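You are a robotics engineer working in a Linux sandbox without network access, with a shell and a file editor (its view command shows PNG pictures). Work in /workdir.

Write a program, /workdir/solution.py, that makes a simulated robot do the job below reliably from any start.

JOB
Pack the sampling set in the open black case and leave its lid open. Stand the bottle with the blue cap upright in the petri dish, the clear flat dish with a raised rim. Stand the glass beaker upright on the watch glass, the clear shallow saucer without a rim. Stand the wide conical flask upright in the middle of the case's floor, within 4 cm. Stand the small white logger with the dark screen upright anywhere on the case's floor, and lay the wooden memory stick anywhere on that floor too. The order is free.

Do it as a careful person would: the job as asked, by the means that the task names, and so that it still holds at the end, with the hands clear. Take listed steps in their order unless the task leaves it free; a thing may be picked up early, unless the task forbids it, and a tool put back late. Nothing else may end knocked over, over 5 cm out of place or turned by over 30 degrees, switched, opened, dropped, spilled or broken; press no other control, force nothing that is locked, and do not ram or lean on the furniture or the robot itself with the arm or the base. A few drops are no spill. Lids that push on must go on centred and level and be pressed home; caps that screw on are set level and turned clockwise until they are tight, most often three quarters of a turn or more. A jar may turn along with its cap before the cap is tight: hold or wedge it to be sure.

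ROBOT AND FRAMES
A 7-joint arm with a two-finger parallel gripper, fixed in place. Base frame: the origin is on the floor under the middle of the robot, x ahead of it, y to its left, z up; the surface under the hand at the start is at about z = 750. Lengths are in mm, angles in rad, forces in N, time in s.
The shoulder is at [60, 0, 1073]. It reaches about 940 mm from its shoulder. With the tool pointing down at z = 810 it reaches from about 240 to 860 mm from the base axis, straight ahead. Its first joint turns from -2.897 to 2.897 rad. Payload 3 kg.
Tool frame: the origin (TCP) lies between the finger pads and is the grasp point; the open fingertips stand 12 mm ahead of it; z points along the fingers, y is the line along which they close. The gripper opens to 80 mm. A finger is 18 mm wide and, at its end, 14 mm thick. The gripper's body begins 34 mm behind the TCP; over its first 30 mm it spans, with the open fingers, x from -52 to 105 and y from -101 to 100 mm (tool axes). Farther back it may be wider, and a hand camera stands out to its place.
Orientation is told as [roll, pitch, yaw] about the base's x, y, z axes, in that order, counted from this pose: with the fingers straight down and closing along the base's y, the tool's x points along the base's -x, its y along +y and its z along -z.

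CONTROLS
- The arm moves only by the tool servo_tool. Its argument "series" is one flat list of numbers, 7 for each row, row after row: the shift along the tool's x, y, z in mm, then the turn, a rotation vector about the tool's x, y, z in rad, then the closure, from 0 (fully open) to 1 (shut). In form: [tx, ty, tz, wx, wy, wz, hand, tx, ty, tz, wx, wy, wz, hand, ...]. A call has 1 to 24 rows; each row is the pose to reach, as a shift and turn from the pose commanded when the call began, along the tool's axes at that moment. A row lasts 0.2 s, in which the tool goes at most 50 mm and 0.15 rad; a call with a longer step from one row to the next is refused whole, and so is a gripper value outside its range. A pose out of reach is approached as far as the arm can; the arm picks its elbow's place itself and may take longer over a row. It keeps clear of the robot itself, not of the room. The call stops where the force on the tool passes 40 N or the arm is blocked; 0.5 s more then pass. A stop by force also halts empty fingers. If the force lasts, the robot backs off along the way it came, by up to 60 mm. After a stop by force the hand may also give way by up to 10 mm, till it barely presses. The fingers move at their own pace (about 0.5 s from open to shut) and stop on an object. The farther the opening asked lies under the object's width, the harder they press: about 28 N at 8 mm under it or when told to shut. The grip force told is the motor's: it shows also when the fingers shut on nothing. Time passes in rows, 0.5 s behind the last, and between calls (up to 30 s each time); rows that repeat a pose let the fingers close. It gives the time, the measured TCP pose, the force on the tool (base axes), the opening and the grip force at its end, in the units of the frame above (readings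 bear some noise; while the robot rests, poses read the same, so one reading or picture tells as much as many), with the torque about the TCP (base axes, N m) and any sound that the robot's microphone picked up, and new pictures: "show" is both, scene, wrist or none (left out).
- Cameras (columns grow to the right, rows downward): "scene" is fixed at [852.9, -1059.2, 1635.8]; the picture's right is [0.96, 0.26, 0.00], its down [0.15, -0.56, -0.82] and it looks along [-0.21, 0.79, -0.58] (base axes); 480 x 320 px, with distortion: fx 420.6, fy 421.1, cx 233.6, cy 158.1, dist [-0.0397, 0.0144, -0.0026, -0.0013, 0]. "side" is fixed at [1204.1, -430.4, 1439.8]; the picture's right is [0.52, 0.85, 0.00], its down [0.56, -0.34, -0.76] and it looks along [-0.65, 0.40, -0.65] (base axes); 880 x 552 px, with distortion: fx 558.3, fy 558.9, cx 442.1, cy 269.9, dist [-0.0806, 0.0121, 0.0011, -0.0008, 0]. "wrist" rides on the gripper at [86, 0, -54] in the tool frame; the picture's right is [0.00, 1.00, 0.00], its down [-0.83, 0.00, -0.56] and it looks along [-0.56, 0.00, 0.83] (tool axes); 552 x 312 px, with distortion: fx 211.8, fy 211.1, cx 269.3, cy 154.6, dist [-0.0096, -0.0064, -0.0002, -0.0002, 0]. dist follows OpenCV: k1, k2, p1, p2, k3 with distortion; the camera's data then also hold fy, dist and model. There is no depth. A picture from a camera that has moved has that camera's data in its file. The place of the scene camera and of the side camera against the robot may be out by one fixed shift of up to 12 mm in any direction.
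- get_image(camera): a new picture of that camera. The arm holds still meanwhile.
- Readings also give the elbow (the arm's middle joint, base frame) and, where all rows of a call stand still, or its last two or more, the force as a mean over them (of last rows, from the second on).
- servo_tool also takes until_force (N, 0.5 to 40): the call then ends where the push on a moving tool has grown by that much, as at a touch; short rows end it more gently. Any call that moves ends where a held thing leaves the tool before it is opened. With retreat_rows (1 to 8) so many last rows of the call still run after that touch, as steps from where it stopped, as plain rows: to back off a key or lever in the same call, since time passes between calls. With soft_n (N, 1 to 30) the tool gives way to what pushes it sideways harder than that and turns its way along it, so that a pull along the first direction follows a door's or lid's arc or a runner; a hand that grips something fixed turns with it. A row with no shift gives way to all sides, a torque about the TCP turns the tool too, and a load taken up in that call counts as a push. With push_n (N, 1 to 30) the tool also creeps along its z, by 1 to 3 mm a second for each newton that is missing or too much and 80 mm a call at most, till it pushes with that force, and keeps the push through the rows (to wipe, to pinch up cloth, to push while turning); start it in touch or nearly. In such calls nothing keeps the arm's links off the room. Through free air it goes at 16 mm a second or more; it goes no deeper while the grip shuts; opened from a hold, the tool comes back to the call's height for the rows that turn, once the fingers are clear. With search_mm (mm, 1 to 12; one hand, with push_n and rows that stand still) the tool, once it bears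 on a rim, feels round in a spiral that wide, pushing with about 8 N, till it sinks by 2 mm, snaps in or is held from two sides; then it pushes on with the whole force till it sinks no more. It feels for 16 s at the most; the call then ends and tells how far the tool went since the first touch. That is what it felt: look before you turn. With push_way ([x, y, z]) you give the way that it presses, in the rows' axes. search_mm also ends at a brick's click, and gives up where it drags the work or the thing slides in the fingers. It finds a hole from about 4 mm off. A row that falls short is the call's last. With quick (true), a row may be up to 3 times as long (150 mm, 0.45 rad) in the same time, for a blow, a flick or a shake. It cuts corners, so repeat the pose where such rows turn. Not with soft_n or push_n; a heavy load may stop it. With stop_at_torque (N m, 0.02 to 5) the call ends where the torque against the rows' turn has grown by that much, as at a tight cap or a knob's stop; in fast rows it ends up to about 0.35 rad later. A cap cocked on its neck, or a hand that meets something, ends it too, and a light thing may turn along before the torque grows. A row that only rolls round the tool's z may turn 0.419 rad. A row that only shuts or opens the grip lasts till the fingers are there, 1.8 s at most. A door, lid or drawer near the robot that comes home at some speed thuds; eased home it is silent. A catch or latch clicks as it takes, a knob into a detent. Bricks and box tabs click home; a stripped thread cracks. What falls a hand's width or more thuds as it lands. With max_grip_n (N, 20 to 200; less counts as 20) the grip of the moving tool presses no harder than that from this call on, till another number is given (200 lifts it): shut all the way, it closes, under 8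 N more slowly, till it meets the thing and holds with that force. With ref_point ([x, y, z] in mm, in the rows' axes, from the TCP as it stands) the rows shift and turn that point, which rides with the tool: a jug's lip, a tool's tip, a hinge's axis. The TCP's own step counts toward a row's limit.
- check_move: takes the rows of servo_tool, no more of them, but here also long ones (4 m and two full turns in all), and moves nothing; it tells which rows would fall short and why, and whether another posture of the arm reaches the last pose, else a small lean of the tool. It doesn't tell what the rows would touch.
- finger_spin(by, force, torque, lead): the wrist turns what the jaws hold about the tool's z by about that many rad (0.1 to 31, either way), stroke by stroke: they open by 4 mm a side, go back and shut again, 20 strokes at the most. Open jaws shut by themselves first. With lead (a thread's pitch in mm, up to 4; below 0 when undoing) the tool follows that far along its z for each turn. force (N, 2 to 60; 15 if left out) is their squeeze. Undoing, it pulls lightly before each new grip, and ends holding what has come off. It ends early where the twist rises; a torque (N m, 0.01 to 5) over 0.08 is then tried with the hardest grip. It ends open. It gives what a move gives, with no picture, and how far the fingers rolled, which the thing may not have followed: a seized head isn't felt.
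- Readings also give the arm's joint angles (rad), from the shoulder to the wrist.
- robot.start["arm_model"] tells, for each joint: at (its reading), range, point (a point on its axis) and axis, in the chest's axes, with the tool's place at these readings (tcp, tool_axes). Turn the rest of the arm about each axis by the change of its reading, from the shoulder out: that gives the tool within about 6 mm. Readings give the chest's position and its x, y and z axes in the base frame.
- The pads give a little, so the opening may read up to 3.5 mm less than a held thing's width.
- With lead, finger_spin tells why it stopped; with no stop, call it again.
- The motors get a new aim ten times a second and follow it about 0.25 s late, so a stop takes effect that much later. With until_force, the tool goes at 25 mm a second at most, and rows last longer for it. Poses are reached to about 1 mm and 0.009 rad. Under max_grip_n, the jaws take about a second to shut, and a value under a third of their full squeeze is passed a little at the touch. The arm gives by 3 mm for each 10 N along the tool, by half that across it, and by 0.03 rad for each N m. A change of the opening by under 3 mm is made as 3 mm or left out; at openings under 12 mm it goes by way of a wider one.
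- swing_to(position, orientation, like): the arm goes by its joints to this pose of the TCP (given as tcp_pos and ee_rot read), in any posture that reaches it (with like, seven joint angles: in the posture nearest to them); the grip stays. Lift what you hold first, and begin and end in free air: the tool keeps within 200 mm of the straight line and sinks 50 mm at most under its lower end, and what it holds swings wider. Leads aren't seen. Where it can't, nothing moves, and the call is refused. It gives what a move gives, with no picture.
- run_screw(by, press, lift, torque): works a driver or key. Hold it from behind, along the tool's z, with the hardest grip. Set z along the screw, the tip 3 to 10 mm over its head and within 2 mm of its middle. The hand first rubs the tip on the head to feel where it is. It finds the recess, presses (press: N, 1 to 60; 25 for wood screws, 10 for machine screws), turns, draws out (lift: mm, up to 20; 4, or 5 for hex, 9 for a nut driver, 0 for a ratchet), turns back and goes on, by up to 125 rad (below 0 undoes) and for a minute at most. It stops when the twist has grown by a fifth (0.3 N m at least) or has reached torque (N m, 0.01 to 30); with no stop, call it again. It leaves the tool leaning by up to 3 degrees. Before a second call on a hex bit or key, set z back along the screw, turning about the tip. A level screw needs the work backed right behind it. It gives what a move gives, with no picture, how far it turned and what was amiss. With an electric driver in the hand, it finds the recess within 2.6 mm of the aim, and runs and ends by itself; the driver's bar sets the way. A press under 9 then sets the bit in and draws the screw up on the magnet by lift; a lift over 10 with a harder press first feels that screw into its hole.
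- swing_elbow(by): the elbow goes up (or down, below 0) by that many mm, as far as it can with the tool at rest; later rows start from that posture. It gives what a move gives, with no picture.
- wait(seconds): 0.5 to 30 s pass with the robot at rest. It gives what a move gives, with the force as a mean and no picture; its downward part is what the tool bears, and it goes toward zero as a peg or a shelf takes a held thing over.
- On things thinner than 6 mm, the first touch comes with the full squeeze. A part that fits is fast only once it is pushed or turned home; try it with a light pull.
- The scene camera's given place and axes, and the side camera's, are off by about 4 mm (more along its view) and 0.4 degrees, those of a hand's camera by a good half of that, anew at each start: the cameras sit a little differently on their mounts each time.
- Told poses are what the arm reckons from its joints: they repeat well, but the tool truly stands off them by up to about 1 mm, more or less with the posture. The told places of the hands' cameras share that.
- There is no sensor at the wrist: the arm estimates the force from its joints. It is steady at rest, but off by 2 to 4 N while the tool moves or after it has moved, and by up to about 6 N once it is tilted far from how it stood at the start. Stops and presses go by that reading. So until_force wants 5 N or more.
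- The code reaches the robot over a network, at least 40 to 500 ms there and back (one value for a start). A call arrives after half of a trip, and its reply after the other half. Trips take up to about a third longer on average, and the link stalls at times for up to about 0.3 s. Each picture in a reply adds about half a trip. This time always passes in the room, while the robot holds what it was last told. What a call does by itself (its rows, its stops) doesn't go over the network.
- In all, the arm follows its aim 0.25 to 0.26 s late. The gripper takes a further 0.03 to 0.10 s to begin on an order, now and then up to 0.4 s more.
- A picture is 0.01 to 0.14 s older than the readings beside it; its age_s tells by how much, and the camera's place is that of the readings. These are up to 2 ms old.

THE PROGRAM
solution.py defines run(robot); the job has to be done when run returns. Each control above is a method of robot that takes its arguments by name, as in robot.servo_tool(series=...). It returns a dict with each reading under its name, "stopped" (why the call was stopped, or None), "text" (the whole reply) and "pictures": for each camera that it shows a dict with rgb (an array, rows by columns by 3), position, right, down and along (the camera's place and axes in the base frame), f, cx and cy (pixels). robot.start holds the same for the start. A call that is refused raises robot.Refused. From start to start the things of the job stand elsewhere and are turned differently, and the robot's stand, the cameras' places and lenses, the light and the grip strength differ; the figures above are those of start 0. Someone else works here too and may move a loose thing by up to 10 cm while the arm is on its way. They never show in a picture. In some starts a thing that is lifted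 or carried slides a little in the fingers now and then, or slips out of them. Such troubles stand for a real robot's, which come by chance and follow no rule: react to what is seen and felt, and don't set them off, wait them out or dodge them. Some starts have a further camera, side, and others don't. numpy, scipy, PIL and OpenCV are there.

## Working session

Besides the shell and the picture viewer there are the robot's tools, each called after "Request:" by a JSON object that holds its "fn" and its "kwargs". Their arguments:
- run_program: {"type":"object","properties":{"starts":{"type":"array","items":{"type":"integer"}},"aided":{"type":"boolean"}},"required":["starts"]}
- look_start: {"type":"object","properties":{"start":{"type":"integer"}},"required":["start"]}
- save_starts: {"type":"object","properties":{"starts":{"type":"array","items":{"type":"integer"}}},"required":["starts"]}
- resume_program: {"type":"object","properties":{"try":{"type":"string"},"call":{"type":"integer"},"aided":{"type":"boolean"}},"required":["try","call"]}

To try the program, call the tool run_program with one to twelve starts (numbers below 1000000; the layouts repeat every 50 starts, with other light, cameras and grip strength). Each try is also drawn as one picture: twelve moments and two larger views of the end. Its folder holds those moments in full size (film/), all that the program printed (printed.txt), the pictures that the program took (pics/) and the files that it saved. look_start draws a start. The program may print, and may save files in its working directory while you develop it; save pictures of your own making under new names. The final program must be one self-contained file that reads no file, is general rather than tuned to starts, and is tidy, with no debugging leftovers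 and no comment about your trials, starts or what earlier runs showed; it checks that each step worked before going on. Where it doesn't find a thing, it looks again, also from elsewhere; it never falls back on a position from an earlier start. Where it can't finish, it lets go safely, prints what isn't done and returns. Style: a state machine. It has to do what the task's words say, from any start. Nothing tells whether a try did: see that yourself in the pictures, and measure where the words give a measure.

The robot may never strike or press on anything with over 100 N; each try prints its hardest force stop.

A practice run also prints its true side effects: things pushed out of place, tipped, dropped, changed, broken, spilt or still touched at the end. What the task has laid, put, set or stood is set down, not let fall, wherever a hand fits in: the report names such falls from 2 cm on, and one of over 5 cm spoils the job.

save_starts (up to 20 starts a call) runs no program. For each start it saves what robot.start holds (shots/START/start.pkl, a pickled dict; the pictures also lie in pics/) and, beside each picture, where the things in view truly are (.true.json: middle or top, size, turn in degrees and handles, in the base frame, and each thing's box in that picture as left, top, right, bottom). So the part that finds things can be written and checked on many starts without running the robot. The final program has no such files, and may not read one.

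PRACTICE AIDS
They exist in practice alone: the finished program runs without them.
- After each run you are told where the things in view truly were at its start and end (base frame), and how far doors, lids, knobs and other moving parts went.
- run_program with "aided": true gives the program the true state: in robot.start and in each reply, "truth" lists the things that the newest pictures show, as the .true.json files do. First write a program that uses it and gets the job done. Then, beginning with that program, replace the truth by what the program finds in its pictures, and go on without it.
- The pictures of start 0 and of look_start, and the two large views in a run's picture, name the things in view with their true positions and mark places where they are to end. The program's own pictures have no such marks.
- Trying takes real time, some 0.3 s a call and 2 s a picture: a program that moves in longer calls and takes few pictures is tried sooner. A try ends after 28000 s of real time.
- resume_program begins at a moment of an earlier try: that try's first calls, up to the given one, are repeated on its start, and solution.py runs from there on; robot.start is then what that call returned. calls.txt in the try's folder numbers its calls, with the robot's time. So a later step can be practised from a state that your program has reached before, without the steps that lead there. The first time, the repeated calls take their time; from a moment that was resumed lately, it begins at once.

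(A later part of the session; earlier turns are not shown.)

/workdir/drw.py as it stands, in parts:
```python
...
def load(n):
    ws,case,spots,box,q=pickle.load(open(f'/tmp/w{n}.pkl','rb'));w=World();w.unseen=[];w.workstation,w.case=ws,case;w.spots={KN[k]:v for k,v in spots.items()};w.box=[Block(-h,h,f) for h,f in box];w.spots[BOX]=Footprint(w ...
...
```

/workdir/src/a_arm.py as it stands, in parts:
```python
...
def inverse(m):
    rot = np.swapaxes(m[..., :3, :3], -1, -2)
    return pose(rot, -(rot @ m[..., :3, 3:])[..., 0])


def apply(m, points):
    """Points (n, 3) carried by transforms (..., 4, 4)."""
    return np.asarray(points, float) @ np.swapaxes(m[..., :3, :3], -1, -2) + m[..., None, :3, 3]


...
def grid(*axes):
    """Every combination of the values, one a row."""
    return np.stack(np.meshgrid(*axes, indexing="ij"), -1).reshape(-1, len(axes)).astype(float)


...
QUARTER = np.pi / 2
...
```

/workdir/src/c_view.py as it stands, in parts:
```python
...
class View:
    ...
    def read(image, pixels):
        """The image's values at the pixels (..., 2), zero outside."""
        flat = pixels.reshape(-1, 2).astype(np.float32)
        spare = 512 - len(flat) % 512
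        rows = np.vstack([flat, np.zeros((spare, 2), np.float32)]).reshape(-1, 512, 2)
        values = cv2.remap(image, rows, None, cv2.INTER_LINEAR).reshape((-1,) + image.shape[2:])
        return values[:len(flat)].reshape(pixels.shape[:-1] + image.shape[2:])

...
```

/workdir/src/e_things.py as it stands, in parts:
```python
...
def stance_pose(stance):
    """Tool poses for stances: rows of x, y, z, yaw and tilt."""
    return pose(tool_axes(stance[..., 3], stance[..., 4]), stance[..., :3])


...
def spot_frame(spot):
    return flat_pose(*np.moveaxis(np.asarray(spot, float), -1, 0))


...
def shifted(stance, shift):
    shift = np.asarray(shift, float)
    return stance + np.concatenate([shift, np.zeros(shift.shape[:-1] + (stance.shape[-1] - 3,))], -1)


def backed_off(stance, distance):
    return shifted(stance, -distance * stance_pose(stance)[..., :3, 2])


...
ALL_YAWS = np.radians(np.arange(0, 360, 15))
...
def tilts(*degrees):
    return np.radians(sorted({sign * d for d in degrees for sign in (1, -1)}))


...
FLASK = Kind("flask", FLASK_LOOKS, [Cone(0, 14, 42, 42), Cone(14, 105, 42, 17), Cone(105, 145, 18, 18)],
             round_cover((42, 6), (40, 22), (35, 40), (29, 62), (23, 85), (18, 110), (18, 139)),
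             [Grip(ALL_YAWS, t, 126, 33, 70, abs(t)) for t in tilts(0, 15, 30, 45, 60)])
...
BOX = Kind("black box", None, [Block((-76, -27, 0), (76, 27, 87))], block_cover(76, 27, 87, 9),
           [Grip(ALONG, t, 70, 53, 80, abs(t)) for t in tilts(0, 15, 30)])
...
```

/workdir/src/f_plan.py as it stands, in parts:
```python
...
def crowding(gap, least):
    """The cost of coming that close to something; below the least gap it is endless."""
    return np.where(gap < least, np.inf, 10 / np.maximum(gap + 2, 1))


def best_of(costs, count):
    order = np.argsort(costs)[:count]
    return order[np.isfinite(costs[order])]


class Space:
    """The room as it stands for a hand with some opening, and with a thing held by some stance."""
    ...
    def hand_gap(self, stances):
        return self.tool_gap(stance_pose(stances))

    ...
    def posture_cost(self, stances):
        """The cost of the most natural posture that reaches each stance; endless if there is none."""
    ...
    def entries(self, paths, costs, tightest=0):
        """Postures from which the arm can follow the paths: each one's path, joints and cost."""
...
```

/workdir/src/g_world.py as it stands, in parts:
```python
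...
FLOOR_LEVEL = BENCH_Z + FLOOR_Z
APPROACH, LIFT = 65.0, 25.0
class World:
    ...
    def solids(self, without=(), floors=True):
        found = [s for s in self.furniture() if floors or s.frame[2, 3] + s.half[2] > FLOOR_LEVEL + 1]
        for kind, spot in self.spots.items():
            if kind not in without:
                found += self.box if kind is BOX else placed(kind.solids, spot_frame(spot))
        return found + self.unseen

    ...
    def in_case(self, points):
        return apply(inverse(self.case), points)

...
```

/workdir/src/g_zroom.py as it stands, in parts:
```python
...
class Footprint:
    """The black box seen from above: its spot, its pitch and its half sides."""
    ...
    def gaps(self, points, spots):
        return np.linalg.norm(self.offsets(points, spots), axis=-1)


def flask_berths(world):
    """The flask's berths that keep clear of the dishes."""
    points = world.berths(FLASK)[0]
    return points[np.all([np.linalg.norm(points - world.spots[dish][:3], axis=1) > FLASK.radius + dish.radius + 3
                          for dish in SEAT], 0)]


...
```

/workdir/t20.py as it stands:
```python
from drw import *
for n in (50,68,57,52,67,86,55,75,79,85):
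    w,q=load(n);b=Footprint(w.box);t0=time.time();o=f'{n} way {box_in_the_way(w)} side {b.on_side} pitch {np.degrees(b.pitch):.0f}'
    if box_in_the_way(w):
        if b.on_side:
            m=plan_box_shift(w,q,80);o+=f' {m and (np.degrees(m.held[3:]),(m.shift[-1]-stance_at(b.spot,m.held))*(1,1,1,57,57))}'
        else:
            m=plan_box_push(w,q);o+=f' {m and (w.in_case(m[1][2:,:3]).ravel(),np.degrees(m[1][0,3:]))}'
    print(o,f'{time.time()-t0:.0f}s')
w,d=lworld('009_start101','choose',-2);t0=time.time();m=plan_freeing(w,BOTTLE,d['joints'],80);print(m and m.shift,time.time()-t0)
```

```bash
cd /workdir && cat src/i_scout.py src/d_more.py x/dev.py; cat drw.py t17.py lib.py sm.sh
```

```text
# ---------------------------------------------------------------- looking for things

# Stops of the hand's camera: what it aims at and from where, in the frame of the workstation, the case or a thing.
BENCH_STOPS = [((x, y, 0), (x, y, z)) for x, y, z in (
    (0, -400, 440), (80, -700, 440), (230, -720, 400), (-20, -550, 330), (250, -350, 400),
    (0, -300, 350), (50, -800, 350), (330, -620, 400), (-130, -350, 400))]
COMPUTER_STOPS = [((x, 70, 110), eye) for x, eye in (
    (170, (100, -60, 340)), (170, (260, -60, 340)), (80, (40, -20, 300)), (260, (220, -20, 290)), (170, (170, 20, 330)))]
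CASE_STOPS = [((0, 20, 10), eye) for eye in (
    (-150, -40, 330), (0, -170, 330), (150, -40, 330), (0, -10, 340), (-130, -130, 290), (130, -130, 290))]
CLOSE_STOPS = [((0, 0, 40), eye) for eye in (
    (-70, 70, 300), (-70, -70, 300), (20, 0, 330), (-160, 0, 270), (30, 130, 320), (30, -130, 320), (-40, 0, 430))]
SPOUT_STOPS = [((0, 0, 100), (0, 0, z)) for z in (260, 320, 400)]


class Scout:
    """Finds the things, taking the hand's camera to where it needs pictures from."""

    def __init__(self, arm, world):
        self.arm, self.world = arm, world
        self.evidence, self.spout_known = {}, False

    def find_furniture(self):
        """Find the workstation and the case, rising and looking to both sides as far as that needs it."""
        views, high = self.arm.views_in(self.arm.robot.start), self.arm.stance
        high[2] = max(high[2], 1170)
        for yaws in ((), (0.9, -0.9), (0.0, 1.5, -1.5)):
            for high[3] in yaws:
                self.arm.slide((moved(self.arm.aim, (high[2] - self.arm.aim[2, 3]) * UP), 30), (high, 30))
                views.append(self.arm.view())
            self.world.workstation, first = find_workstation(views)
            self.world.case, second = find_case(views, self.world.workstation)
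            if min(first, second) > 0.33:
                return True
        return min(first, second) > 0.2

    def refit_furniture(self, views):
        world = self.world
        for name, hulls, blocks in (("case", CASE_HULLS, [CASE_BODY, LID]), ("workstation", WORKSTATION_HULLS, [COMPUTER, KEYBOARD])):
            others = world.blinds()[:2] if name == "case" else placed([CASE_BODY, LID], world.case)
            frame, agreed = fit(getattr(world, name), views, dark_outline(hulls, blocks, others + world.box), LEVEL, (8, 5, 3))
            if agreed > 0.3:
                setattr(world, name, frame)

    def tour(self, frame, stops, least):
        """Look from the stops in turn; from the least number on, yield the pictures taken so far."""
        views = []
        for stop in stops:
            swings = plan_look(self.world, self.arm.joints, self.arm.mount, *apply(frame, stop))
            if swings is not None and self.arm.swing(swings):
                views.append(self.arm.view())
                if len(views) >= least:
                    yield views
        if 0 < len(views) < least:
            yield views

    def seek(self, kind, views, middle, reach, level=None, least=None):
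        """Search the pictures for the thing, within reach of the middle and on that level if one is given."""
        world, chart = self.world, Chart(middle, reach, 1.5 if kind in SEAT else 2)
        ground = world.ground(chart, dishes=kind not in SEAT)
        allowed = np.ones(chart.shape, bool) if level is None else ground == level
        for other, spot in world.spots.items():
            if other is not kind and (other in SEAT) == (kind in SEAT):
                allowed &= np.linalg.norm(chart.xy - spot[:2], axis=-1) > other.radius + kind.radius - 6
        frame, agreed = kind.looks.search(views, chart, ground, allowed, world.blinds())
        if agreed < (least or kind.looks.least):
            return False
        self.evidence[kind], world.spots[kind] = list(views), spot_of(frame)
        self.spout_known &= kind is not BEAKER
        return True

    def seek_missing(self, kinds, *where):
        """Seek those of the kinds that aren't known yet; true once all are."""
        return all([kind in self.world.spots or self.seek(kind, *where) for kind in kinds])

    def find_vessels(self):
        for views in self.tour(self.world.workstation, BENCH_STOPS, 2):
            self.refit_furniture(views)
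            middle = apply(self.world.workstation, [(150, -530, 0)])[0]
            if self.seek_missing([BOTTLE, BEAKER, FLASK], views[-3:], middle, 520, BENCH_Z):
                break

    def find_small_things(self):
        middle = apply(self.world.workstation, [(170, 110, 0)])[0]
        for views in self.tour(self.world.workstation, COMPUTER_STOPS, 2):
            where = views[-3:], middle, 230, BENCH_Z + COMPUTER_TOP
            if self.seek_missing([LOGGER, STICK], *where):
                self.seek(WHITE_STICK, *where)
                break

    def find_in_case(self):
        """Find the dishes, and the black box if it is in the case."""
        world = self.world
        for views in self.tour(world.case, CASE_STOPS, 4):
            self.refit_furniture(views)
            for kind in (BOX, PETRI, WATCH_GLASS):
                world.spots.pop(kind, None)
            world.box, agreed = find_box(views, world.case)
            if world.box:
                world.spots[BOX] = Footprint(world.box).spot
            where = views[-4:], world.case[:2, 3], 180, FLOOR_LEVEL
            self.seek(WATCH_GLASS, *where, least=0.7)
            if self.seek_missing([PETRI, WATCH_GLASS], *where) and abs(agreed - BOX_LEAST) > 0.05:
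                break

    def find_again(self, kind, near):
        """Look from above for a thing that should be near that point; true if it is found."""
        frame = flat_pose(*near[:3], np.arctan2(near[1], near[0]))
        return any(self.seek(kind, views[-3:], near, 170) for views in self.tour(frame, CLOSE_STOPS, 2))

    def confirm(self, kind, view, least, leeway):
        """Whether the picture shows the thing at its spot, which is then fitted anew to all pictures that do."""
        known, blinds = spot_frame(self.world.spots[kind]), self.world.blinds()
        frame, agreed = kind.looks.refit(known, [view], blinds)
        if agreed < least or np.linalg.norm(frame[:3, 3] - known[:3, 3]) > leeway:
            return False
        self.evidence[kind].append(view)
        self.world.spots[kind] = spot_of(kind.looks.refit(frame, self.evidence[kind], blinds)[0])
        return True

    def find_spout(self):
        """Look down on the beaker to see how it is turned; false if it is gone."""
        spots = self.world.spots
        views = next(self.tour(spot_frame(spots[BEAKER]), SPOUT_STOPS, 1), [])
        if not all(self.confirm(BEAKER, view, 0.3, 4) for view in views):
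            return False
        spots[BEAKER][3], self.spout_known = spout_yaw(spot_frame(spots[BEAKER]), self.evidence[BEAKER]), True
        return True


# ---------------------------------------------------------------- a black box that may stand in or by the case

BOX_LID = Block((-76, -43.5, -14), (76, 43.5, 14))
BOX_BODY = Block((-72.5, -40, -23), (72.5, 40, 23))
BODY_IN_LID = pose(at=(0, 0, -15))
BOX_LEAST = 0.58
TUMBLE = (20, 20, 20, 0.15, 0.15, 0.15)
LEVELS = np.arange(44, 141, 6.0)
CASE_EDGES = [rounded(144, 124.5, 12.5, 39), rounded(139, 119, 9, 39), rounded(138, 118, 9, 4), rounded(144, 124.5, 12.5, 8)]


def flat_slopes(view, chart, case):
    """The picture's slopes at each level and cell, scaled to 1 at a clear edge, and where they count."""
    unexplained = np.ones_like(view.free)
    for corners in CASE_EDGES:
        pixels = view.project(outline(apply(case, corners), view.eye, 100)[0])
        for a, b in zip(pixels, np.roll(pixels, 1, 0)):
            if min(a[0], b[0]) > -5000:
                cv2.line(unexplained, tuple(int(v) for v in a.round()), tuple(int(v) for v in b.round()), 0, 3)
    layers = np.dstack([blur(view.shade, 1.0), unexplained])
    laid = [chart.lay(view, layers, BENCH_Z + z, [LID.placed(case)]) for z in LEVELS]
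    seen = np.array([cv2.erode(mask, np.ones((3, 3))) * flat[..., 1] for flat, mask in laid])
    dy, dx = np.gradient(np.array([flat[..., 0] for flat, _ in laid]), axis=(1, 2))
    size = np.hypot(dx, dy) + 1e-6
    rise = (chart.xy - view.eye[:2]) / (view.eye[2] - BENCH_Z - LEVELS)[:, None, None, None]
    strength = np.clip(size / 0.04 - 0.25, 0, 1)
    strength *= np.clip(3 - 3 * np.array([blur(layer, 3.5) for layer in strength]), 0, 1) * seen
    return dx / size, dy / size, ((dx * rise[..., 0] + dy * rise[..., 1]) / size).astype(np.float32), strength, seen


def box_guesses(views, case):
    """Poses of the box's lid whose top edges the views support, with the box lying flat or on its long side."""
    chart, pad = Chart(case[:2, 3], 330, 3.5), np.array([30, 30, 4])
    slopes = [flat_slopes(view, chart, case) for view in views]
    sights = np.maximum(sum(s[4] for s in slopes) + 0.3, 2)

    def votes(way):
        way = way.astype(np.float32)
        total = sum(strength * np.maximum(1 - 7 * (x * way[0] + y * way[1] + z * way[2]) ** 2, 0)
                    for x, y, z, strength, _ in slopes)
        return np.pad((total / sights) ** 1.5, pad[::-1, None])

    def mean_along(volume, ends, count, level):
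        steps = np.round(segment(*ends, count) / (chart.cell, chart.cell, 6)).astype(int) + pad
        return sum(volume[z + level, y:y + chart.shape[0], x:x + chart.shape[1]] for x, y, z in steps) / count

    found, near_case = [], CASE_BODY.placed(case).distance(chart.points(BENCH_Z)) < 120
    for heading in np.radians(np.arange(0, 180, 5)):
        across = votes(turn(2, heading)[:, 1])
        for pitch in np.radians([-14, 0, 14]):
            rot = turn(2, heading) @ turn(1, pitch)
            along = votes(rot[:, 0])
            for half, height, rolls in ((43.5, 49, [0]), (14, 87, [QUARTER, -QUARTER])):
                foot = LEVELS - height * np.cos(pitch) - 76 * abs(np.sin(pitch))
                for level in np.flatnonzero((np.abs(foot - 7) < 9) | ((np.abs(foot - 40) < 6) & (pitch == 0))):
                    score = sum(mean_along(along, grid([-66, 66], [s * half], [0]) @ rot.T, 6, level)
                                + 0.6 * mean_along(across, grid([75 * s], [6 - half, half - 6], [0]) @ rot.T, 3, level)
                                for s in (1, -1))
                    found += [(value, pose(rot, (*chart.xy[at], BENCH_Z + LEVELS[level])) @ pose(turn(0, roll), (0, 0, half - 57.5)))
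                              for at, value in chart.peaks(score * near_case) for roll in rolls]
    return distinct(found, 10, 0.15, 30)


def block_matcher(block, solids):
    return lambda view, frame, reach: [
        Match(view, block_edges(block.placed(frame), view.eye), view.shade, any_step(0.12), reach, solids)]


def fit_box(lid, views, solids):
    """The box's lid and body as blocks fitted to the views, and how well they agree."""
    base = lid @ BODY_IN_LID
    for reaches in ((8, 5), (4, 3)):
        lid, top = fit(lid, views, block_matcher(BOX_LID, solids + [BOX_BODY.placed(base)]), TUMBLE, reaches)
        base, low = fit(lid @ BODY_IN_LID, views, block_matcher(BOX_BODY, solids + [BOX_LID.placed(lid)]),
                        (1, 1, 1, 0.01, 0.01, 0.01), reaches)
    return [BOX_LID.placed(lid), BOX_BODY.placed(base)], 0.75 * top + 0.25 * low


def find_box(views, case):
    """The box's blocks, or none if it isn't about the case, and how well the best guess agrees with the views."""
    solids = placed(CASE_WALLS + [LID], case)
    blocks, agreed = max((fit_box(lid, views, solids) for _, lid in box_guesses(views, case)), key=lambda f: f[1])
    return (blocks if agreed > BOX_LEAST else []), agreed
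import pickle,time,traceback
NAMES={'water bottle':BOTTLE,'lab beaker':BEAKER,'conical flask':FLASK,'room logger':LOGGER,'wooden memory stick':STICK,'petri dish':PETRI,'watch glass':WATCH_GLASS,'white memory stick':WHITE_STICK}
TN={v:k for k,v in NAMES.items()}
class Rec:
    def __init__(self,robot):
        self.r=robot;self.start=robot.start;self.Refused=robot.Refused;self.log=[('start',{},robot.start,'')];self.T={};self.tag='';self.f=open('log.txt','w');self.cur=None;self.notes=[];self.up(robot.start)
    def up(self,r):
        for t in r.get('truth',[]):
            n=t['name']+(' body' if t['name']=='tool case' and 'top' not in t else '');o=self.T.get(n);c=lambda t:np.array(t.get('centre',t.get('top')))
            if o and 'cap' not in n and 'vial' not in n and 'key' not in n and (np.abs(c(o)-c(t)).max()>3 or abs(o.get('tilt',0)-t.get('tilt',0))>3) and not(n==self.cur and self.tag.split()[0] in('grasp','carry','set_down','check')):
                self.say('  MOVED',n,c(o),c(t),t.get('tilt'));self.notes.append(f'moved {n} {np.linalg.norm(c(o)-c(t)):.0f} t{t.get("tilt")} @{self.tag}')
            self.T[n]=t
    def say(self,*a): print(*a,file=self.f,flush=True)
    def __getattr__(self,n):
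        def call(**k):
            try: r=getattr(self.r,n)(**k)
            except self.Refused as e: self.say('REFUSED',n,e);self.notes.append('refused');raise
            self.log.append((n,k,r,self.tag))
            if 'time' in r:
                st=r['stopped'] or ''
                if st and 'as much as was asked' not in st: self.notes.append(f'stop@{self.tag}:{st[:60]}')
                self.say('   ',len(self.log)-1,n[:5],round(r['time']),r['tcp_pos'],r['force'],r['opening'],r['finger_force'],st[:100],[l[:90] for l in r['text'].split('\n') if l.split(':')[0] not in ('time','tcp_pos','ee_rot','force','wrist_torque','opening','finger_force','joint angles','elbow','chest position','chest axes','mean force',"joints allow a turn about the tool's z of") and not l.startswith('stopped') and l] or '')
            else:
                t=[t for t in r.get('truth',[]) if t['name']==self.cur]
                self.say('   ',len(self.log)-1,'pic',*([t[0]['centre'],t[0]['foot_top_z'],t[0]['yaw'],t[0]['tilt']] if t else []))
            self.up(r)
            return r
        return call
def err(R,kind,frame):
    t=R.T.get(TN.get(kind))
    if not t: return '?'
    e=frame[:2,3]-t['centre'][:2];y=np.degrees(yaw_of(frame))-t['yaw']
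    return f'e{e} z{frame[2,3]-t["foot_top_z"][0]:.0f}'+(f' y{(y+180)%360-180:.0f}' if kind in(LOGGER,STICK,WHITE_STICK) else '')
def spy(R):
    kind_of={k.looks:k for k in NAMES.values()}
    search,confirm,box,pick,fw,fc=Looks.search,Scout.confirm,find_box,plan_picking,find_workstation,find_case
    def s(self,views,*a,**k):
        t0=time.time();f,g=search(self,views,*a,**k);kd=kind_of.get(self);R.say('  search',kd and kd.name,len(views),f'{g:.2f}',err(R,kd,f),f'{time.time()-t0:.1f}s');return f,g
    def c(self,kind,view,*a):
        known=spot_frame(self.world.spots[kind]);f,g=kind.looks.refit(known,[view],self.world.blinds());ok=confirm(self,kind,view,*a)
        R.say('  confirm',kind.name,ok,f'{g:.2f} shift {np.linalg.norm((f-known)[:3,3]):.1f}','single',err(R,kind,f),'now',err(R,kind,spot_frame(self.world.spots[kind])),f'spout {(np.degrees(self.world.spots[kind][3])-R.T.get(TN[kind],{}).get("yaw",0))%360-180:.0f}' if kind is BEAKER else '');return ok
    fs=Scout.find_spout
    def sp(self):
        r=fs(self);e=(np.degrees(self.world.spots[BEAKER][3])-R.T[TN[BEAKER]]['yaw'])%360-180;R.say('  spout',r,round(e))
        if r and abs(e)>20: R.notes.append(f'spout{e:.0f}')
        return r
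    Scout.find_spout=sp
    def b(*a):
        r=box(*a);R.say('  box',f'{r[1]:.2f}',r[0] and r[0][0].frame[:3,3],[(t['centre'],t['yaw'],t['tilt']) for n,t in R.T.items() if 'box' in n]);return r
    def p(w,k,*a):
        t0=time.time();r=pick(w,k,*a);R.say('  plan',k.name,r and f'w{r[0].width} tilt{np.degrees(r[1][4]):.0f} n{len(r[2])}',f'{time.time()-t0:.0f}s')
        if not r: R.notes.append('noplan '+k.name[:6])
        return r
    def w(*a): r=fw(*a);R.say('  ws',r[0][:2,3],f'{np.degrees(yaw_of(r[0])):.1f} {r[1]:.2f}');return r
    def cs(*a): r=fc(*a);R.say('  case',r[0][:2,3],f'{np.degrees(yaw_of(r[0])):.1f} {r[1]:.2f}',R.T.get('tool case'));return r
    Looks.search,Scout.confirm=s,c;globals().update(find_box=b,plan_picking=p,find_workstation=w,find_case=cs)
def verdict(R):
    T=R.T;out=[]
    try:
        t=T['tool case'];c=t.get('centre',t.get('top'));C=flat_pose(c[0],c[1],750,np.radians(t['yaw']))
        for k in PACKING_ORDER:
            t=T[TN[k]];p=apply(inverse(C),[t['centre']])[0];z=t['foot_top_z'][0]
            d=np.linalg.norm(np.array(t['centre'][:2])-T[TN[DISH_FOR[k]]]['centre'][:2]) if k in DISH_FOR else np.hypot(*p[:2])
            ok=t['tilt']<5 and (d<9 if k in DISH_FOR else abs(z-754)<2 and (d<40 if k is FLASK else abs(p[0])<130 and abs(p[1])<110))
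            out.append(f'{k.name[:3]}'+(f'{d:.0f}' if k not in(STICK,LOGGER) else '')+('' if ok else f'!BAD(z{z:.0f},t{t["tilt"]})'))
    except KeyError as e: out.append(f'no truth {e}')
    return ' '.join(out)
def run(robot):
    np.set_printoptions(suppress=True,precision=1,linewidth=250)
    R=Rec(robot);spy(R);t0=time.time();states=[];worlds=[]
    try:
        P=Packer(R);state=P.survey
        while state:
            R.cur=TN.get(P.kind);R.tag=state.__name__+' '+(P.kind.name.split()[-1] if P.kind else '');R.say(R.tag)
            w=P.world;worlds.append(dict(tag=R.tag,n=len(R.log),ws=w.workstation,case=w.case,spots={k.name:v for k,v in w.spots.items()},packed=[k.name for k in w.packed],box=[(b.half,b.frame) for b in w.box],joints=P.arm.joints,opening=P.arm.opening,held=P.move and P.move.held,path=P.path))
            if state.__name__ not in('survey','inspect_case','choose','examine','approach','grasp','carry','set_down','check','review','finish'): R.notes.append(R.tag)
            state=state()
    except Exception: R.say(traceback.format_exc());R.notes.append('CRASH '+traceback.format_exc().split('\n')[-2])
    finally:
        pickle.dump(R.log,open('log.pkl','wb'));pickle.dump(worlds,open('worlds.pkl','wb'))
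        R.say('SUMMARY',verdict(R),f'{time.time()-t0:.0f}s calls{len(R.log)}','; '.join(R.notes))
from lib import *
def load(n):
    ws,case,spots,box,q=pickle.load(open(f'/tmp/w{n}.pkl','rb'));w=World();w.unseen=[];w.workstation,w.case=ws,case;w.spots={KN[k]:v for k,v in spots.items()};w.box=[Block(-h,h,f) for h,f in box];w.spots[BOX]=Footprint(w.box).spot;return w,q
def draw(w,extra=(),s=1.0):
    im=np.full((int(330*s),int(380*s),3),255,np.uint8);P=lambda p:np.round((w.in_case(p)[:,:2]*(1,-1)+(190,165))*s).astype(np.int32)
    def blk(b,c): cv2.polylines(im,[cv2.convexHull(P(apply(b.frame,grid(*[[-h,h] for h in b.half]))))],True,c,1)
    for b in placed(CASE_WALLS,w.case): blk(b,(0,0,0))
    for b in w.box: blk(b,(0,0,255))
    for b in extra: blk(b,(0,160,0))
    for k,sp in w.spots.items():
        if k is BOX: continue
        if k in(STICK,LOGGER): blk(k.solids[0].placed(spot_frame(sp)),(0,120,200))
        else: cv2.circle(im,tuple(map(int,P(sp[None,:3])[0])),int(k.radius*s),(255,0,0),1)
    cv2.circle(im,tuple(map(int,P(w.case[None,:3,3])[0])),int(40*s),(180,180,180),1)
    d=unit(w.in_case(np.array([[0,0,750.]]))[0,:2]*(1,-1));cv2.arrowedLine(im,tuple(map(int,((190,165)+d*140)*s)),tuple(map(int,((190,165)+d*162)*s)),(200,0,200),2)
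    return im
if __name__=='__main__':
    ims=[];lab=[]
    for n in (50,68,57,52,67,86):
        w,q=load(n);ims.append(draw(w));lab.append(str(n));L=inverse(w.case)@w.box[0].frame
        c=apply(L,grid(*[[-h,h] for h in w.box[0].half]));b=w.in_case(apply(w.box[1].frame,grid(*[[-h,h] for h in w.box[1].half])))
        print(n,'x',L[:3,0],'z',L[:3,2],'lid z',c[:,2].min().round(),c[:,2].max().round(),'body z',b[:,2].min().round(),b[:,2].max().round(),'r',np.hypot(*w.case[:2,3]).round())
    mont(ims,3,'v/a.png',1,lab)
from dbg import *
from t5 import NAMES
def recworld(run):
    S=shots(run,['start','case','bench','pc']);T=S[-1]['all'];w=World();w.unseen=[];w.case=tc(S);V=[s['view'] for s in S if s['cam']=='wrist'];w.workstation=find_workstation(V)[0]
    for n,k in {**NAMES,'petri dish':PETRI,'watch glass':WATCH_GLASS}.items(): w.spots[k]=spot_of(tframe(T[n]))
    for k in SEAT: w.spots[k][2]=754
    w.box=find_box(V[-3:],w.case)[0];return w,S[-1]['joints']
if __name__=='__main__':
  for run in runs('007'):
    w,q=recworld(run);pickle.dump((w.workstation,w.case,{k.name:v for k,v in w.spots.items()},[(b.half,b.frame) for b in w.box],q),open(f'/tmp/w{run[-2:]}.pkl','wb'));out=run[-2:]
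    for k in PACKING_ORDER:
        p=plan_picking(w,k,q,80)
        if p is None: out+=f' {k.name} FAIL |';continue
        grip,held,swings,total,(sw2,way,spot)=p
        out+=f' {k.name[:3]} w{grip.width} t{np.degrees(held[4]):.0f} c{total:.1f} |'
        q=Space([],80).follow(sw2[-1],way[None])[0][0];w.spots[k]=spot;w.packed.add(k)
    print(out,flush=True)
import build,time,sys,os
from util import *
exec(compile(build.source(),'all','exec'))
np.set_printoptions(suppress=True,linewidth=200,precision=2)
def sviews(s,cams=('scene','side','wrist')):
    d=start(s);return [View(d['pictures'][c],np.array(d['joint angles']),d['opening'],told_frame(d['pictures'][c]) if c=='wrist' else None) for c in cams]
def wrap(a): return (a+np.pi)%(2*np.pi)-np.pi
def truecase(s):
    c,a=casepose(truth(s));return flat_pose(c[0],c[1],750,a)
def rtool(r): return pose(Rotation.from_euler("xyz", r["ee_rot"]).as_matrix() @ TOOL_DOWN, r["tcp_pos"])
def shots(run,tags=None):
    "pictures of a recorded run: dicts with view, tag, truth, tool, opening, n"
    log=pickle.load(open(f'/workdir/runs/{run}/log.pkl','rb'));out=[];last=None;r=log[0][2];T={}
    M=camera_mount(r['pictures']['wrist'],np.array(r['joint angles']),rtool(r),r['opening'])
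    for n,(name,args,r,tag) in enumerate(log):
        if 'time' in r: last=r
        T={**T,**{t['name']:t for t in r.get('truth',[])}}
        for c,p in (r.get('pictures') or {}).items():
            if tags and not any((tag or 'start').endswith(t) for t in tags): continue
            v=View(p,np.array(last['joint angles']),last['opening'],rtool(last)@M if c=='wrist' else None)
            out.append(dict(view=v,cam=c,tag=tag or 'start',truth={t['name']:t for t in r.get('truth',[])},all=T,n=n,opening=last['opening'],joints=np.array(last['joint angles']),tool=rtool(last)))
    return out
def bgr(v,g=.7): return np.ascontiguousarray(gam(v.rgb[...,::-1].astype(np.uint8),g))
def runs(*pre): return [r for r in sorted(os.listdir('/workdir/runs')) if r[:3] in pre and os.path.exists(f'/workdir/runs/{r}/log.pkl')]
def tc(S):
    for sh in S:
        if 'tool case' in sh['truth']:
            t=sh['truth']['tool case'];c=t.get('centre',t.get('top'));return flat_pose(c[0],c[1],750,np.radians(t['yaw']))
def tframe(t): return flat_pose(*t['centre'][:2],t['foot_top_z'][0],np.radians(t['yaw']))
def alltruth(s):
    T={}
    for k in (s%50,s%50+50):
        if os.path.exists(f'/workdir/shots/{k}'): T={**truth(k),**T}
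    return T
def truews(s,T=None):
    T={**alltruth(s),**(T or {})}
    if 'space key' in T:
        k=np.array(T['space key']['centre']);a=0 if k[1]>400 else -np.pi/4
        return flat_pose(*(k-turn(2,a)@[355-360,424-582,0])[:2],750,a)
KN={k.name:k for k in PACKING_ORDER+[WHITE_STICK,PETRI,WATCH_GLASS,BOX]}
def lworld(run,tag=None,i=-1):
    "World as the program knew it when it entered a state"
    W=pickle.load(open(f'/workdir/runs/{run}/worlds.pkl','rb'));d=[x for x in W if tag is None or x['tag'].startswith(tag)][i];w=World()
    w.workstation,w.case,w.spots,w.packed,w.unseen=d['ws'],d['case'],{KN[k]:v for k,v in d['spots'].items()},{KN[k] for k in d['packed']},[]
    w.box=[Block(-h,h,f) for h,f in d['box']]
    if w.box: w.spots[BOX]=Footprint(w.box).spot
    return w,d
#!/bin/bash
# summary lines of a run group
for d in /workdir/runs/$1_*; do echo "$(basename $d | sed 's/_start/ /') $(grep SUMMARY $d/log.txt | cut -c9-${2:-330})"; done
```

```bash
cd /workdir && cat src/a_arm.py
```

```text
from collections import Counter, namedtuple
from copy import copy

import cv2
import numpy as np
from scipy.ndimage import median_filter
from scipy.sparse.csgraph import dijkstra
from scipy.spatial.transform import Rotation


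# ---------------------------------------------------------------- geometry

UP = np.array([0.0, 0.0, 1.0])
TOOL_DOWN = np.diag([-1.0, 1.0, -1.0])


def turn(axis, angle):
    """Rotation matrices about the x (0), y (1) or z (2) axis."""
    angle = np.asarray(angle, float)
    i, j = (axis + 1) % 3, (axis + 2) % 3
    m = np.zeros(angle.shape + (3, 3))
    m[..., axis, axis] = 1
    m[..., i, i] = m[..., j, j] = np.cos(angle)
    m[..., j, i] = np.sin(angle)
    m[..., i, j] = -m[..., j, i]
    return m


def pose(rot=np.eye(3), at=(0, 0, 0)):
    """Homogeneous transforms from rotations and positions, broadcast against each other."""
    rot, at = np.asarray(rot, float), np.asarray(at, float)
    m = np.zeros(np.broadcast_shapes(rot.shape[:-2], at.shape[:-1]) + (4, 4))
    m[..., :3, :3], m[..., :3, 3], m[..., 3, 3] = rot, at, 1
    return m


def flat_pose(x, y, z, yaw=0.0):
    return pose(turn(2, yaw), np.stack(np.broadcast_arrays(x, y, z), -1))


def inverse(m):
    rot = np.swapaxes(m[..., :3, :3], -1, -2)
    return pose(rot, -(rot @ m[..., :3, 3:])[..., 0])


def apply(m, points):
    """Points (n, 3) carried by transforms (..., 4, 4)."""
    return np.asarray(points, float) @ np.swapaxes(m[..., :3, :3], -1, -2) + m[..., None, :3, 3]


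def moved(m, shift):
    """The poses shifted along the base axes."""
    return pose(m[..., :3, :3], m[..., :3, 3] + shift)


def unit(vectors):
    return vectors / (np.linalg.norm(vectors, axis=-1, keepdims=True) + 1e-9)


def yaw_of(m):
    return np.arctan2(m[..., 1, 0], m[..., 0, 0])


def rotvec(rot):
    return Rotation.from_matrix(rot.reshape(-1, 3, 3)).as_rotvec().reshape(rot.shape[:-1])


def from_rotvec(w):
    w = np.asarray(w, float)
    return Rotation.from_rotvec(w.reshape(-1, 3)).as_matrix().reshape(w.shape + (3,))


def between(a, b, share):
    """The pose at that share of the straight way from a to b."""
    w = rotvec(np.swapaxes(a[..., :3, :3], -1, -2) @ b[..., :3, :3])
    return pose(a[..., :3, :3] @ from_rotvec(w * share),
                a[..., :3, 3] + share * (b[..., :3, 3] - a[..., :3, 3]))


def tool_axes(yaw, tilt=0.0):
    """Fingers down, turned by yaw; a positive tilt swings their tips towards the camera's side."""
    return turn(2, yaw) @ turn(1, tilt) @ TOOL_DOWN


def grid(*axes):
    """Every combination of the values, one a row."""
    return np.stack(np.meshgrid(*axes, indexing="ij"), -1).reshape(-1, len(axes)).astype(float)


# ---------------------------------------------------------------- the arm

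SHOULDER = np.array([60.0, 0.0, 1073.0])
QUARTER = np.pi / 2
FULL_OPENING = 80.0
LINKS = [pose(at=SHOULDER), pose(turn(0, -QUARTER)), pose(turn(0, QUARTER), (0, -316, 0)),
         pose(turn(0, QUARTER), (82.5, 0, 0)), pose(turn(0, -QUARTER), (-82.5, 384, 0)),
         pose(turn(0, QUARTER)), pose(turn(0, QUARTER), (88, 0, 0))]
FLANGE_TO_TCP = pose(turn(2, 0.75 * np.pi), (0, 0, 207))
JOINT_SIGN = np.array([1, 1, 1, -1, 1, -1, 1])
JOINT_ZERO = np.array([0, 0, 0, 0, 0, np.pi, np.pi / 4])
JOINT_LOW = np.array([-2.75, -1.65, -2.75, 0.56, -2.75, -0.48, -3.55])
JOINT_HIGH = np.array([2.75, 1.65, 2.75, 2.96, 2.75, 3.0, 1.98])


def link_frames(q):
    """Frames of the seven links and of the tool, (..., 8, 4, 4), for joint readings (..., 7)."""
    spins = pose(turn(2, np.asarray(q) * JOINT_SIGN + JOINT_ZERO))
    frames, m = [], np.eye(4)
    for k, link in enumerate(LINKS):
        m = m @ link @ spins[..., k, :, :]
        frames.append(m)
    return np.stack(frames + [m @ FLANGE_TO_TCP], -3)


def tool_pose(q):
    return link_frames(q)[..., 7, :, :]


def solve_joints(goal, q, rounds=25):
    """Least-motion joint angles that bring the tool from q to the goals, and which ones get there."""
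    q = np.array(np.broadcast_to(q, goal.shape[:-2] + (7,)))
    size, busy = np.zeros(len(q)), np.arange(len(q))
    for k in range(rounds + 1):
        if not len(busy):
            break
        frames = link_frames(q[busy])
        tool = frames[:, 7]
        error = np.concatenate([(goal[busy, :3, 3] - tool[:, :3, 3]) / 400,
                                rotvec(goal[busy, :3, :3] @ np.swapaxes(tool[:, :3, :3], 1, 2))], 1)
        size[busy] = np.linalg.norm(error, axis=1)
        axes = frames[:, :7, :3, 2] * JOINT_SIGN[:, None]
        lever = (tool[:, None, :3, 3] - frames[:, :7, :3, 3]) / 400
        jac = np.concatenate([np.cross(axes, lever), axes], 2)
        damping = (1e-4 + 0.02 * size[busy])[:, None, None] * np.eye(6)
        step = (jac @ np.linalg.solve(np.swapaxes(jac, 1, 2) @ jac + damping, error[..., None]))[..., 0]
        step /= np.maximum(1, np.abs(step).max(1, keepdims=True) / 0.5)
        q[busy] = np.clip(q[busy] + step, JOINT_LOW, JOINT_HIGH)
        busy = busy[size[busy] > 5e-4]
    return q, size < 2e-3


def natural_joints(goal, swivel=0.0, bend=1.0):
    """Elbow-up postures for the goals, the elbow swung sideways by about that angle, the wrist bent that way."""
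    reach = goal[:, :3, 3] - 207 * goal[:, :3, 2] - SHOULDER
    bearing = np.arctan2(reach[:, 1], reach[:, 0])
    out = np.maximum(np.hypot(reach[:, 0], reach[:, 1]) - 80, 50)
    span = np.clip(np.hypot(out, reach[:, 2]), 250, 712)
    q = np.zeros((len(goal), 7))
    q[:, 3] = 0.467 + np.arccos((span ** 2 - 326.6 ** 2 - 392.8 ** 2) / (2 * 326.6 * 392.8))
    q[:, 1] = np.arctan2(out, reach[:, 2]) - 0.255 - np.arccos(
        (span ** 2 + 326.6 ** 2 - 392.8 ** 2) / (2 * span * 326.6))
    q[:, 0], q[:, 2] = bearing - swivel, swivel
    local = np.einsum("nij,ni->nj", link_frames(q)[:, 3, :3, :3], goal[:, :3, 2])
    q[:, 4] = np.arctan2(-bend * local[:, 2], bend * local[:, 0])
    q[:, 5] = bend * np.arccos(np.clip(local[:, 1], -1, 1))
    rest = np.swapaxes(tool_pose(q)[:, :3, :3], 1, 2) @ goal[:, :3, :3]
    middle = (JOINT_LOW[6] + JOINT_HIGH[6]) / 2
    q[:, 6] = (yaw_of(rest) - middle + np.pi) % (2 * np.pi) - np.pi + middle
    return solve_joints(goal, np.clip(q, JOINT_LOW, JOINT_HIGH))


def balls(points, radius):
    points = np.asarray(points, float).reshape(-1, 3)
    return np.column_stack([points, np.broadcast_to(radius, len(points))])


ARM_BALLS = {
    2: balls([(0, 0, -110), (40, 30, -50), (82, 55, 0)], 66),
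    3: balls([(0, 0, 55), (-40, 45, 30), (-82, 95, 0)], 66),
    4: np.vstack([balls([(0, 0, -220), (0, 25, -175), (0, 30, 0), (0, 78, 0)], 57),
                  balls([(0, 70, -135), (0, 85, -95), (0, 92, -55)], 42)]),
    5: balls([(0, 0, 8), (45, 10, 5), (88, 33, 0), (88, -10, 0)], 52),
    6: np.vstack([balls([(0, 0, 70)], 48), balls([(25, 45, 82), (45, 25, 82), (45, 62, 86), (62, 45, 86)], 26)]),
}
PALM_BALLS = np.vstack([
    balls(grid([-3, 3], np.linspace(-84, 84, 11), [-51]), 18),
    balls(grid([-5, 5], np.linspace(-80, 80, 7), [-76]), 25),
    balls(grid([0], np.linspace(-72, 72, 7), [-98]), 32),
    balls(grid([-42], [-8, 8], [-52, -72]), 14),
    balls([(90, 0, -60)], 22), balls([(72, 0, -74), (55, 0, -86)], 13)])


def hand_balls(opening):
    """The hand as balls in the tool frame."""
    finger = np.vstack([balls(grid([-4, 4], [5, 9], [6.5, -2]), 5.8),
                        balls([(0, 10, -12), (0, 14, -21), (0, 16, -30)], (10, 11, 12))])
    finger[:, 1] += opening / 2
    return np.vstack([finger, finger * (1, -1, 1, 1), PALM_BALLS])


def arm_balls(frames):
    """Centres (..., n, 3) and radii of the balls that cover the links from the elbow on."""
    return (np.concatenate([apply(frames[..., k, :, :], b[:, :3]) for k, b in ARM_BALLS.items()], -2),
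            np.concatenate([b[:, 3] for b in ARM_BALLS.values()]))
```

```bash
cd /workdir && python drw.py && ls runs | tr '\n' ' '
```

```text
50 x [0.06 1.   0.06] z [ 0.99 -0.06  0.12] lid z 4.0 102.0 body z 4.0 98.0 r 730.0
68 x [0.08 1.   0.06] z [ 1.   -0.08 -0.  ] lid z 2.0 98.0 body z 3.0 95.0 r 680.0
57 x [-0.97 -0.06  0.23] z [-0.05  1.    0.05] lid z 5.0 127.0 body z 8.0 121.0 r 657.0
52 x [ 1.   -0.08  0.  ] z [-0.  0.  1.] lid z 23.0 52.0 body z 1.0 47.0 r 630.0
67 x [1.   0.03 0.  ] z [-0.    0.01  1.  ] lid z 23.0 52.0 body z -1.0 46.0 r 658.0
86 x [ 0.99 -0.1   0.  ] z [-0.  0.  1.] lid z 22.0 50.0 body z -2.0 45.0 r 648.0
004_start0 005_start0 005_start3 006_start10 006_start3 006_start8 007_start50 007_start52 007_start55 007_start57 007_start67 007_start68 007_start75 007_start79 007_start85 007_start86 008_start103 008_start108 009_start101 009_start103 009_start104 009_start109 009_start113 009_start114 009_start115 009_start119 
```

View /workdir/v/a.png

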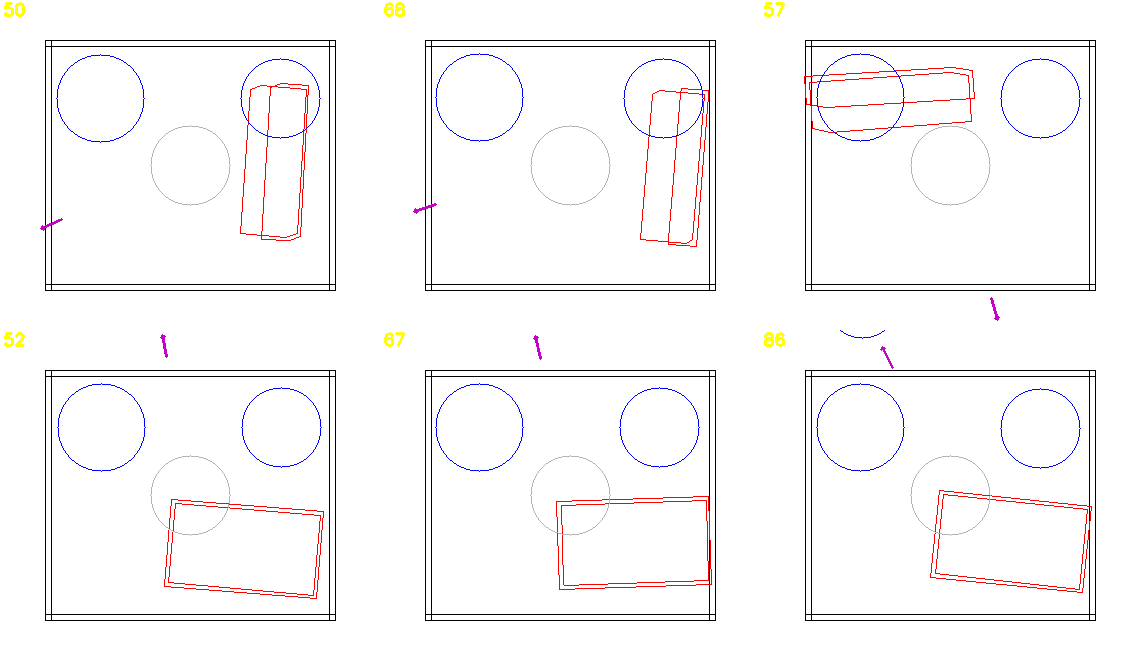

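```bash
cd /workdir && cat > t21.py <<'E'
from drw import *
for n in (52,67,86):
    world,joints=load(n)
    box, berths = Footprint(world.box), flask_berths(world)
    berth, frame = berths[np.argmax(box.gaps(berths, box.spot))], spot_frame(box.spot)
    local = apply(inverse(frame), [berth])[0, :2]
    face = np.argmax(np.abs(local) - box.half)
    out, touch = np.sign(local[face]) * frame[:3, face], local.clip(25 - box.half, box.half - 25)
    touch[face] = np.sign(local[face]) * box.half[face]
    depth = min(FLASK.radius + 16 - box.gaps([berth], box.spot)[0], 30)
    print(n,world.in_case([berth]),box.gaps([berth], box.spot),face,touch,depth)
    stances = grid(*apply(frame, [(*touch, 0)])[0, :2, None], [FLOOR_LEVEL + 28], box.spot[3] + np.arange(4) * QUARTER, tilts(0, 12, 24))
    stances = shifted(stances, np.outer(np.abs(out @ stance_pose(stances)[:, :3, :3]) @ (9, 14, 12), out))
    before = shifted(stances, 14 * out)
    paths = np.stack([backed_off(before, APPROACH), backed_off(before, APPROACH / 2), before, shifted(stances, -depth * out)], 1)
    space = Space(world.solids(without=[BOX]), 0)
    print(space.hand_gap(paths).min(1).round(), Space(world.box, 0).hand_gap(paths[:, :3]).min(1).round(), space.posture_cost(before).round(1),sep='\n')
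E
python t21.py
```

```text
52 [[ 5.9  33.48  4.  ]] [39.23] 1 [-51.   43.5] 18.771872619511782
[-16. -14. -13. -12. -12. -12.  10.  16.  15.  -8. -12. -12. -13. -14. -16. -21. -30. -16.  -1.  15.]
[  2.   3.   3.   3.   2. -24.  -2.  12.  14.  15.   2.   3.   3.   3.   2.  15.  14.  12.   8.  -3.]
[inf inf inf inf inf 0.5 2.2 inf inf inf inf inf inf inf inf inf inf inf 2.1 0.5]
67 [[-5.9  33.48  4.  ]] [39.91] 1 [-51.   43.5] 18.094341587496615
[-13. -13. -13. -14. -15. -12.  11.  16.  15.  -8. -15. -14. -13. -13. -13. -21. -29. -16.  -1.  15.]
[  3.   3.   3.   3.   3. -23.  -2.  12.  14.  15.   3.   3.   3.   3.   3.  15.  14.  12.   9.  -3.]
[inf inf inf inf inf 0.8 inf inf inf inf inf inf inf inf inf inf inf inf inf 0.8]
86 [[ 5.9  33.48  4.  ]] [30.39] 1 [-51.   43.5] 27.6110944183672
[-24. -22. -21. -20. -19. -12.  10.  16.  13. -16. -19. -20. -21. -22. -24. -21. -22. -24.  -9.   9.]
[  3.   3.   3.   3.   3. -22.  -0.  12.  14.  15.   3.   3.   3.   3.   3.  15.  14.  12.  10.  -1.]
[inf inf inf inf inf 0.7 inf inf inf inf inf inf inf inf inf inf inf inf inf 0.7]
```

```bash
cd /workdir && python - <<'E'
import re
s=open('src/g_zroom.py').read()
i=s.index('    stances = grid(*apply(frame, [(*touch, 0)])')
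s=s[:i]+'''    stances = grid(*apply(frame, [(*touch, 0)])[0, :2, None], FLOOR_LEVEL + np.array([22, 32]), box.spot[3] + ALL_YAWS,
                   tilts(0, 12, 24, 36))
    ladder = shifted(stances[:, None], np.arange(6, 30, 2)[:, None] * out)
    stances = ladder[np.arange(len(ladder)), np.argmax(Space(world.box, 0).hand_gap(ladder) > 0, 1)]
    before = shifted(stances, 14 * out)
    paths = np.stack([backed_off(before, APPROACH), backed_off(before, APPROACH / 2), before, shifted(stances, -depth * out)], 1)
    space = Space(world.solids(without=[BOX]), 0)
    gap = np.minimum(space.hand_gap(paths).min(1), Space(world.box, 0).hand_gap(paths[:, :3]).min(1))
    cost = crowding(gap, 5) + 2 * np.abs(stances[:, 4]) + space.posture_cost(before)
    paths, cost = paths[best_of(cost, 20)], cost[best_of(cost, 20)]
    index, postures, cost = space.entries(paths, cost, 2)
    route = Space(world.solids(), 0).route(joints, postures, cost)
    return route and (route[0], paths[index[route[1]]])
'''
open('src/g_zroom.py','w').write(s)
E
python t20.py
```

```text
50 way True side True pitch -3 (array([0., 0.]), array([-27.  ,  21.  ,  -4.36,  25.87,   3.19])) 0s
68 way True side True pitch -3 None 0s
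57 way True side True pitch -13 None 0s
52 way True side False pitch -0 (array([ 9.69, 33.95, 36.  ,  7.  ,  1.28, 36.  ]), array([154.29, -24.  ])) 0s
67 way True side False pitch -0 (array([ 9.72, 36.09, 36.  , 10.78,  4.02, 36.  ]), array([137.89, -24.  ])) 0s
86 way True side False pitch -0 (array([18.16, 41.91, 36.  , 13.98,  0.51, 36.  ]), array([ 98.24, -24.  ])) 0s
55 way False side True pitch -0 0s
75 way False side True pitch -14 0s
79 way False side True pitch -16 0s
85 way False side True pitch -0 0s
[[356.09 -12.28 905.     6.02  -0.52]
 [356.09 -12.28 880.     6.02  -0.52]] 6.077552556991577
```

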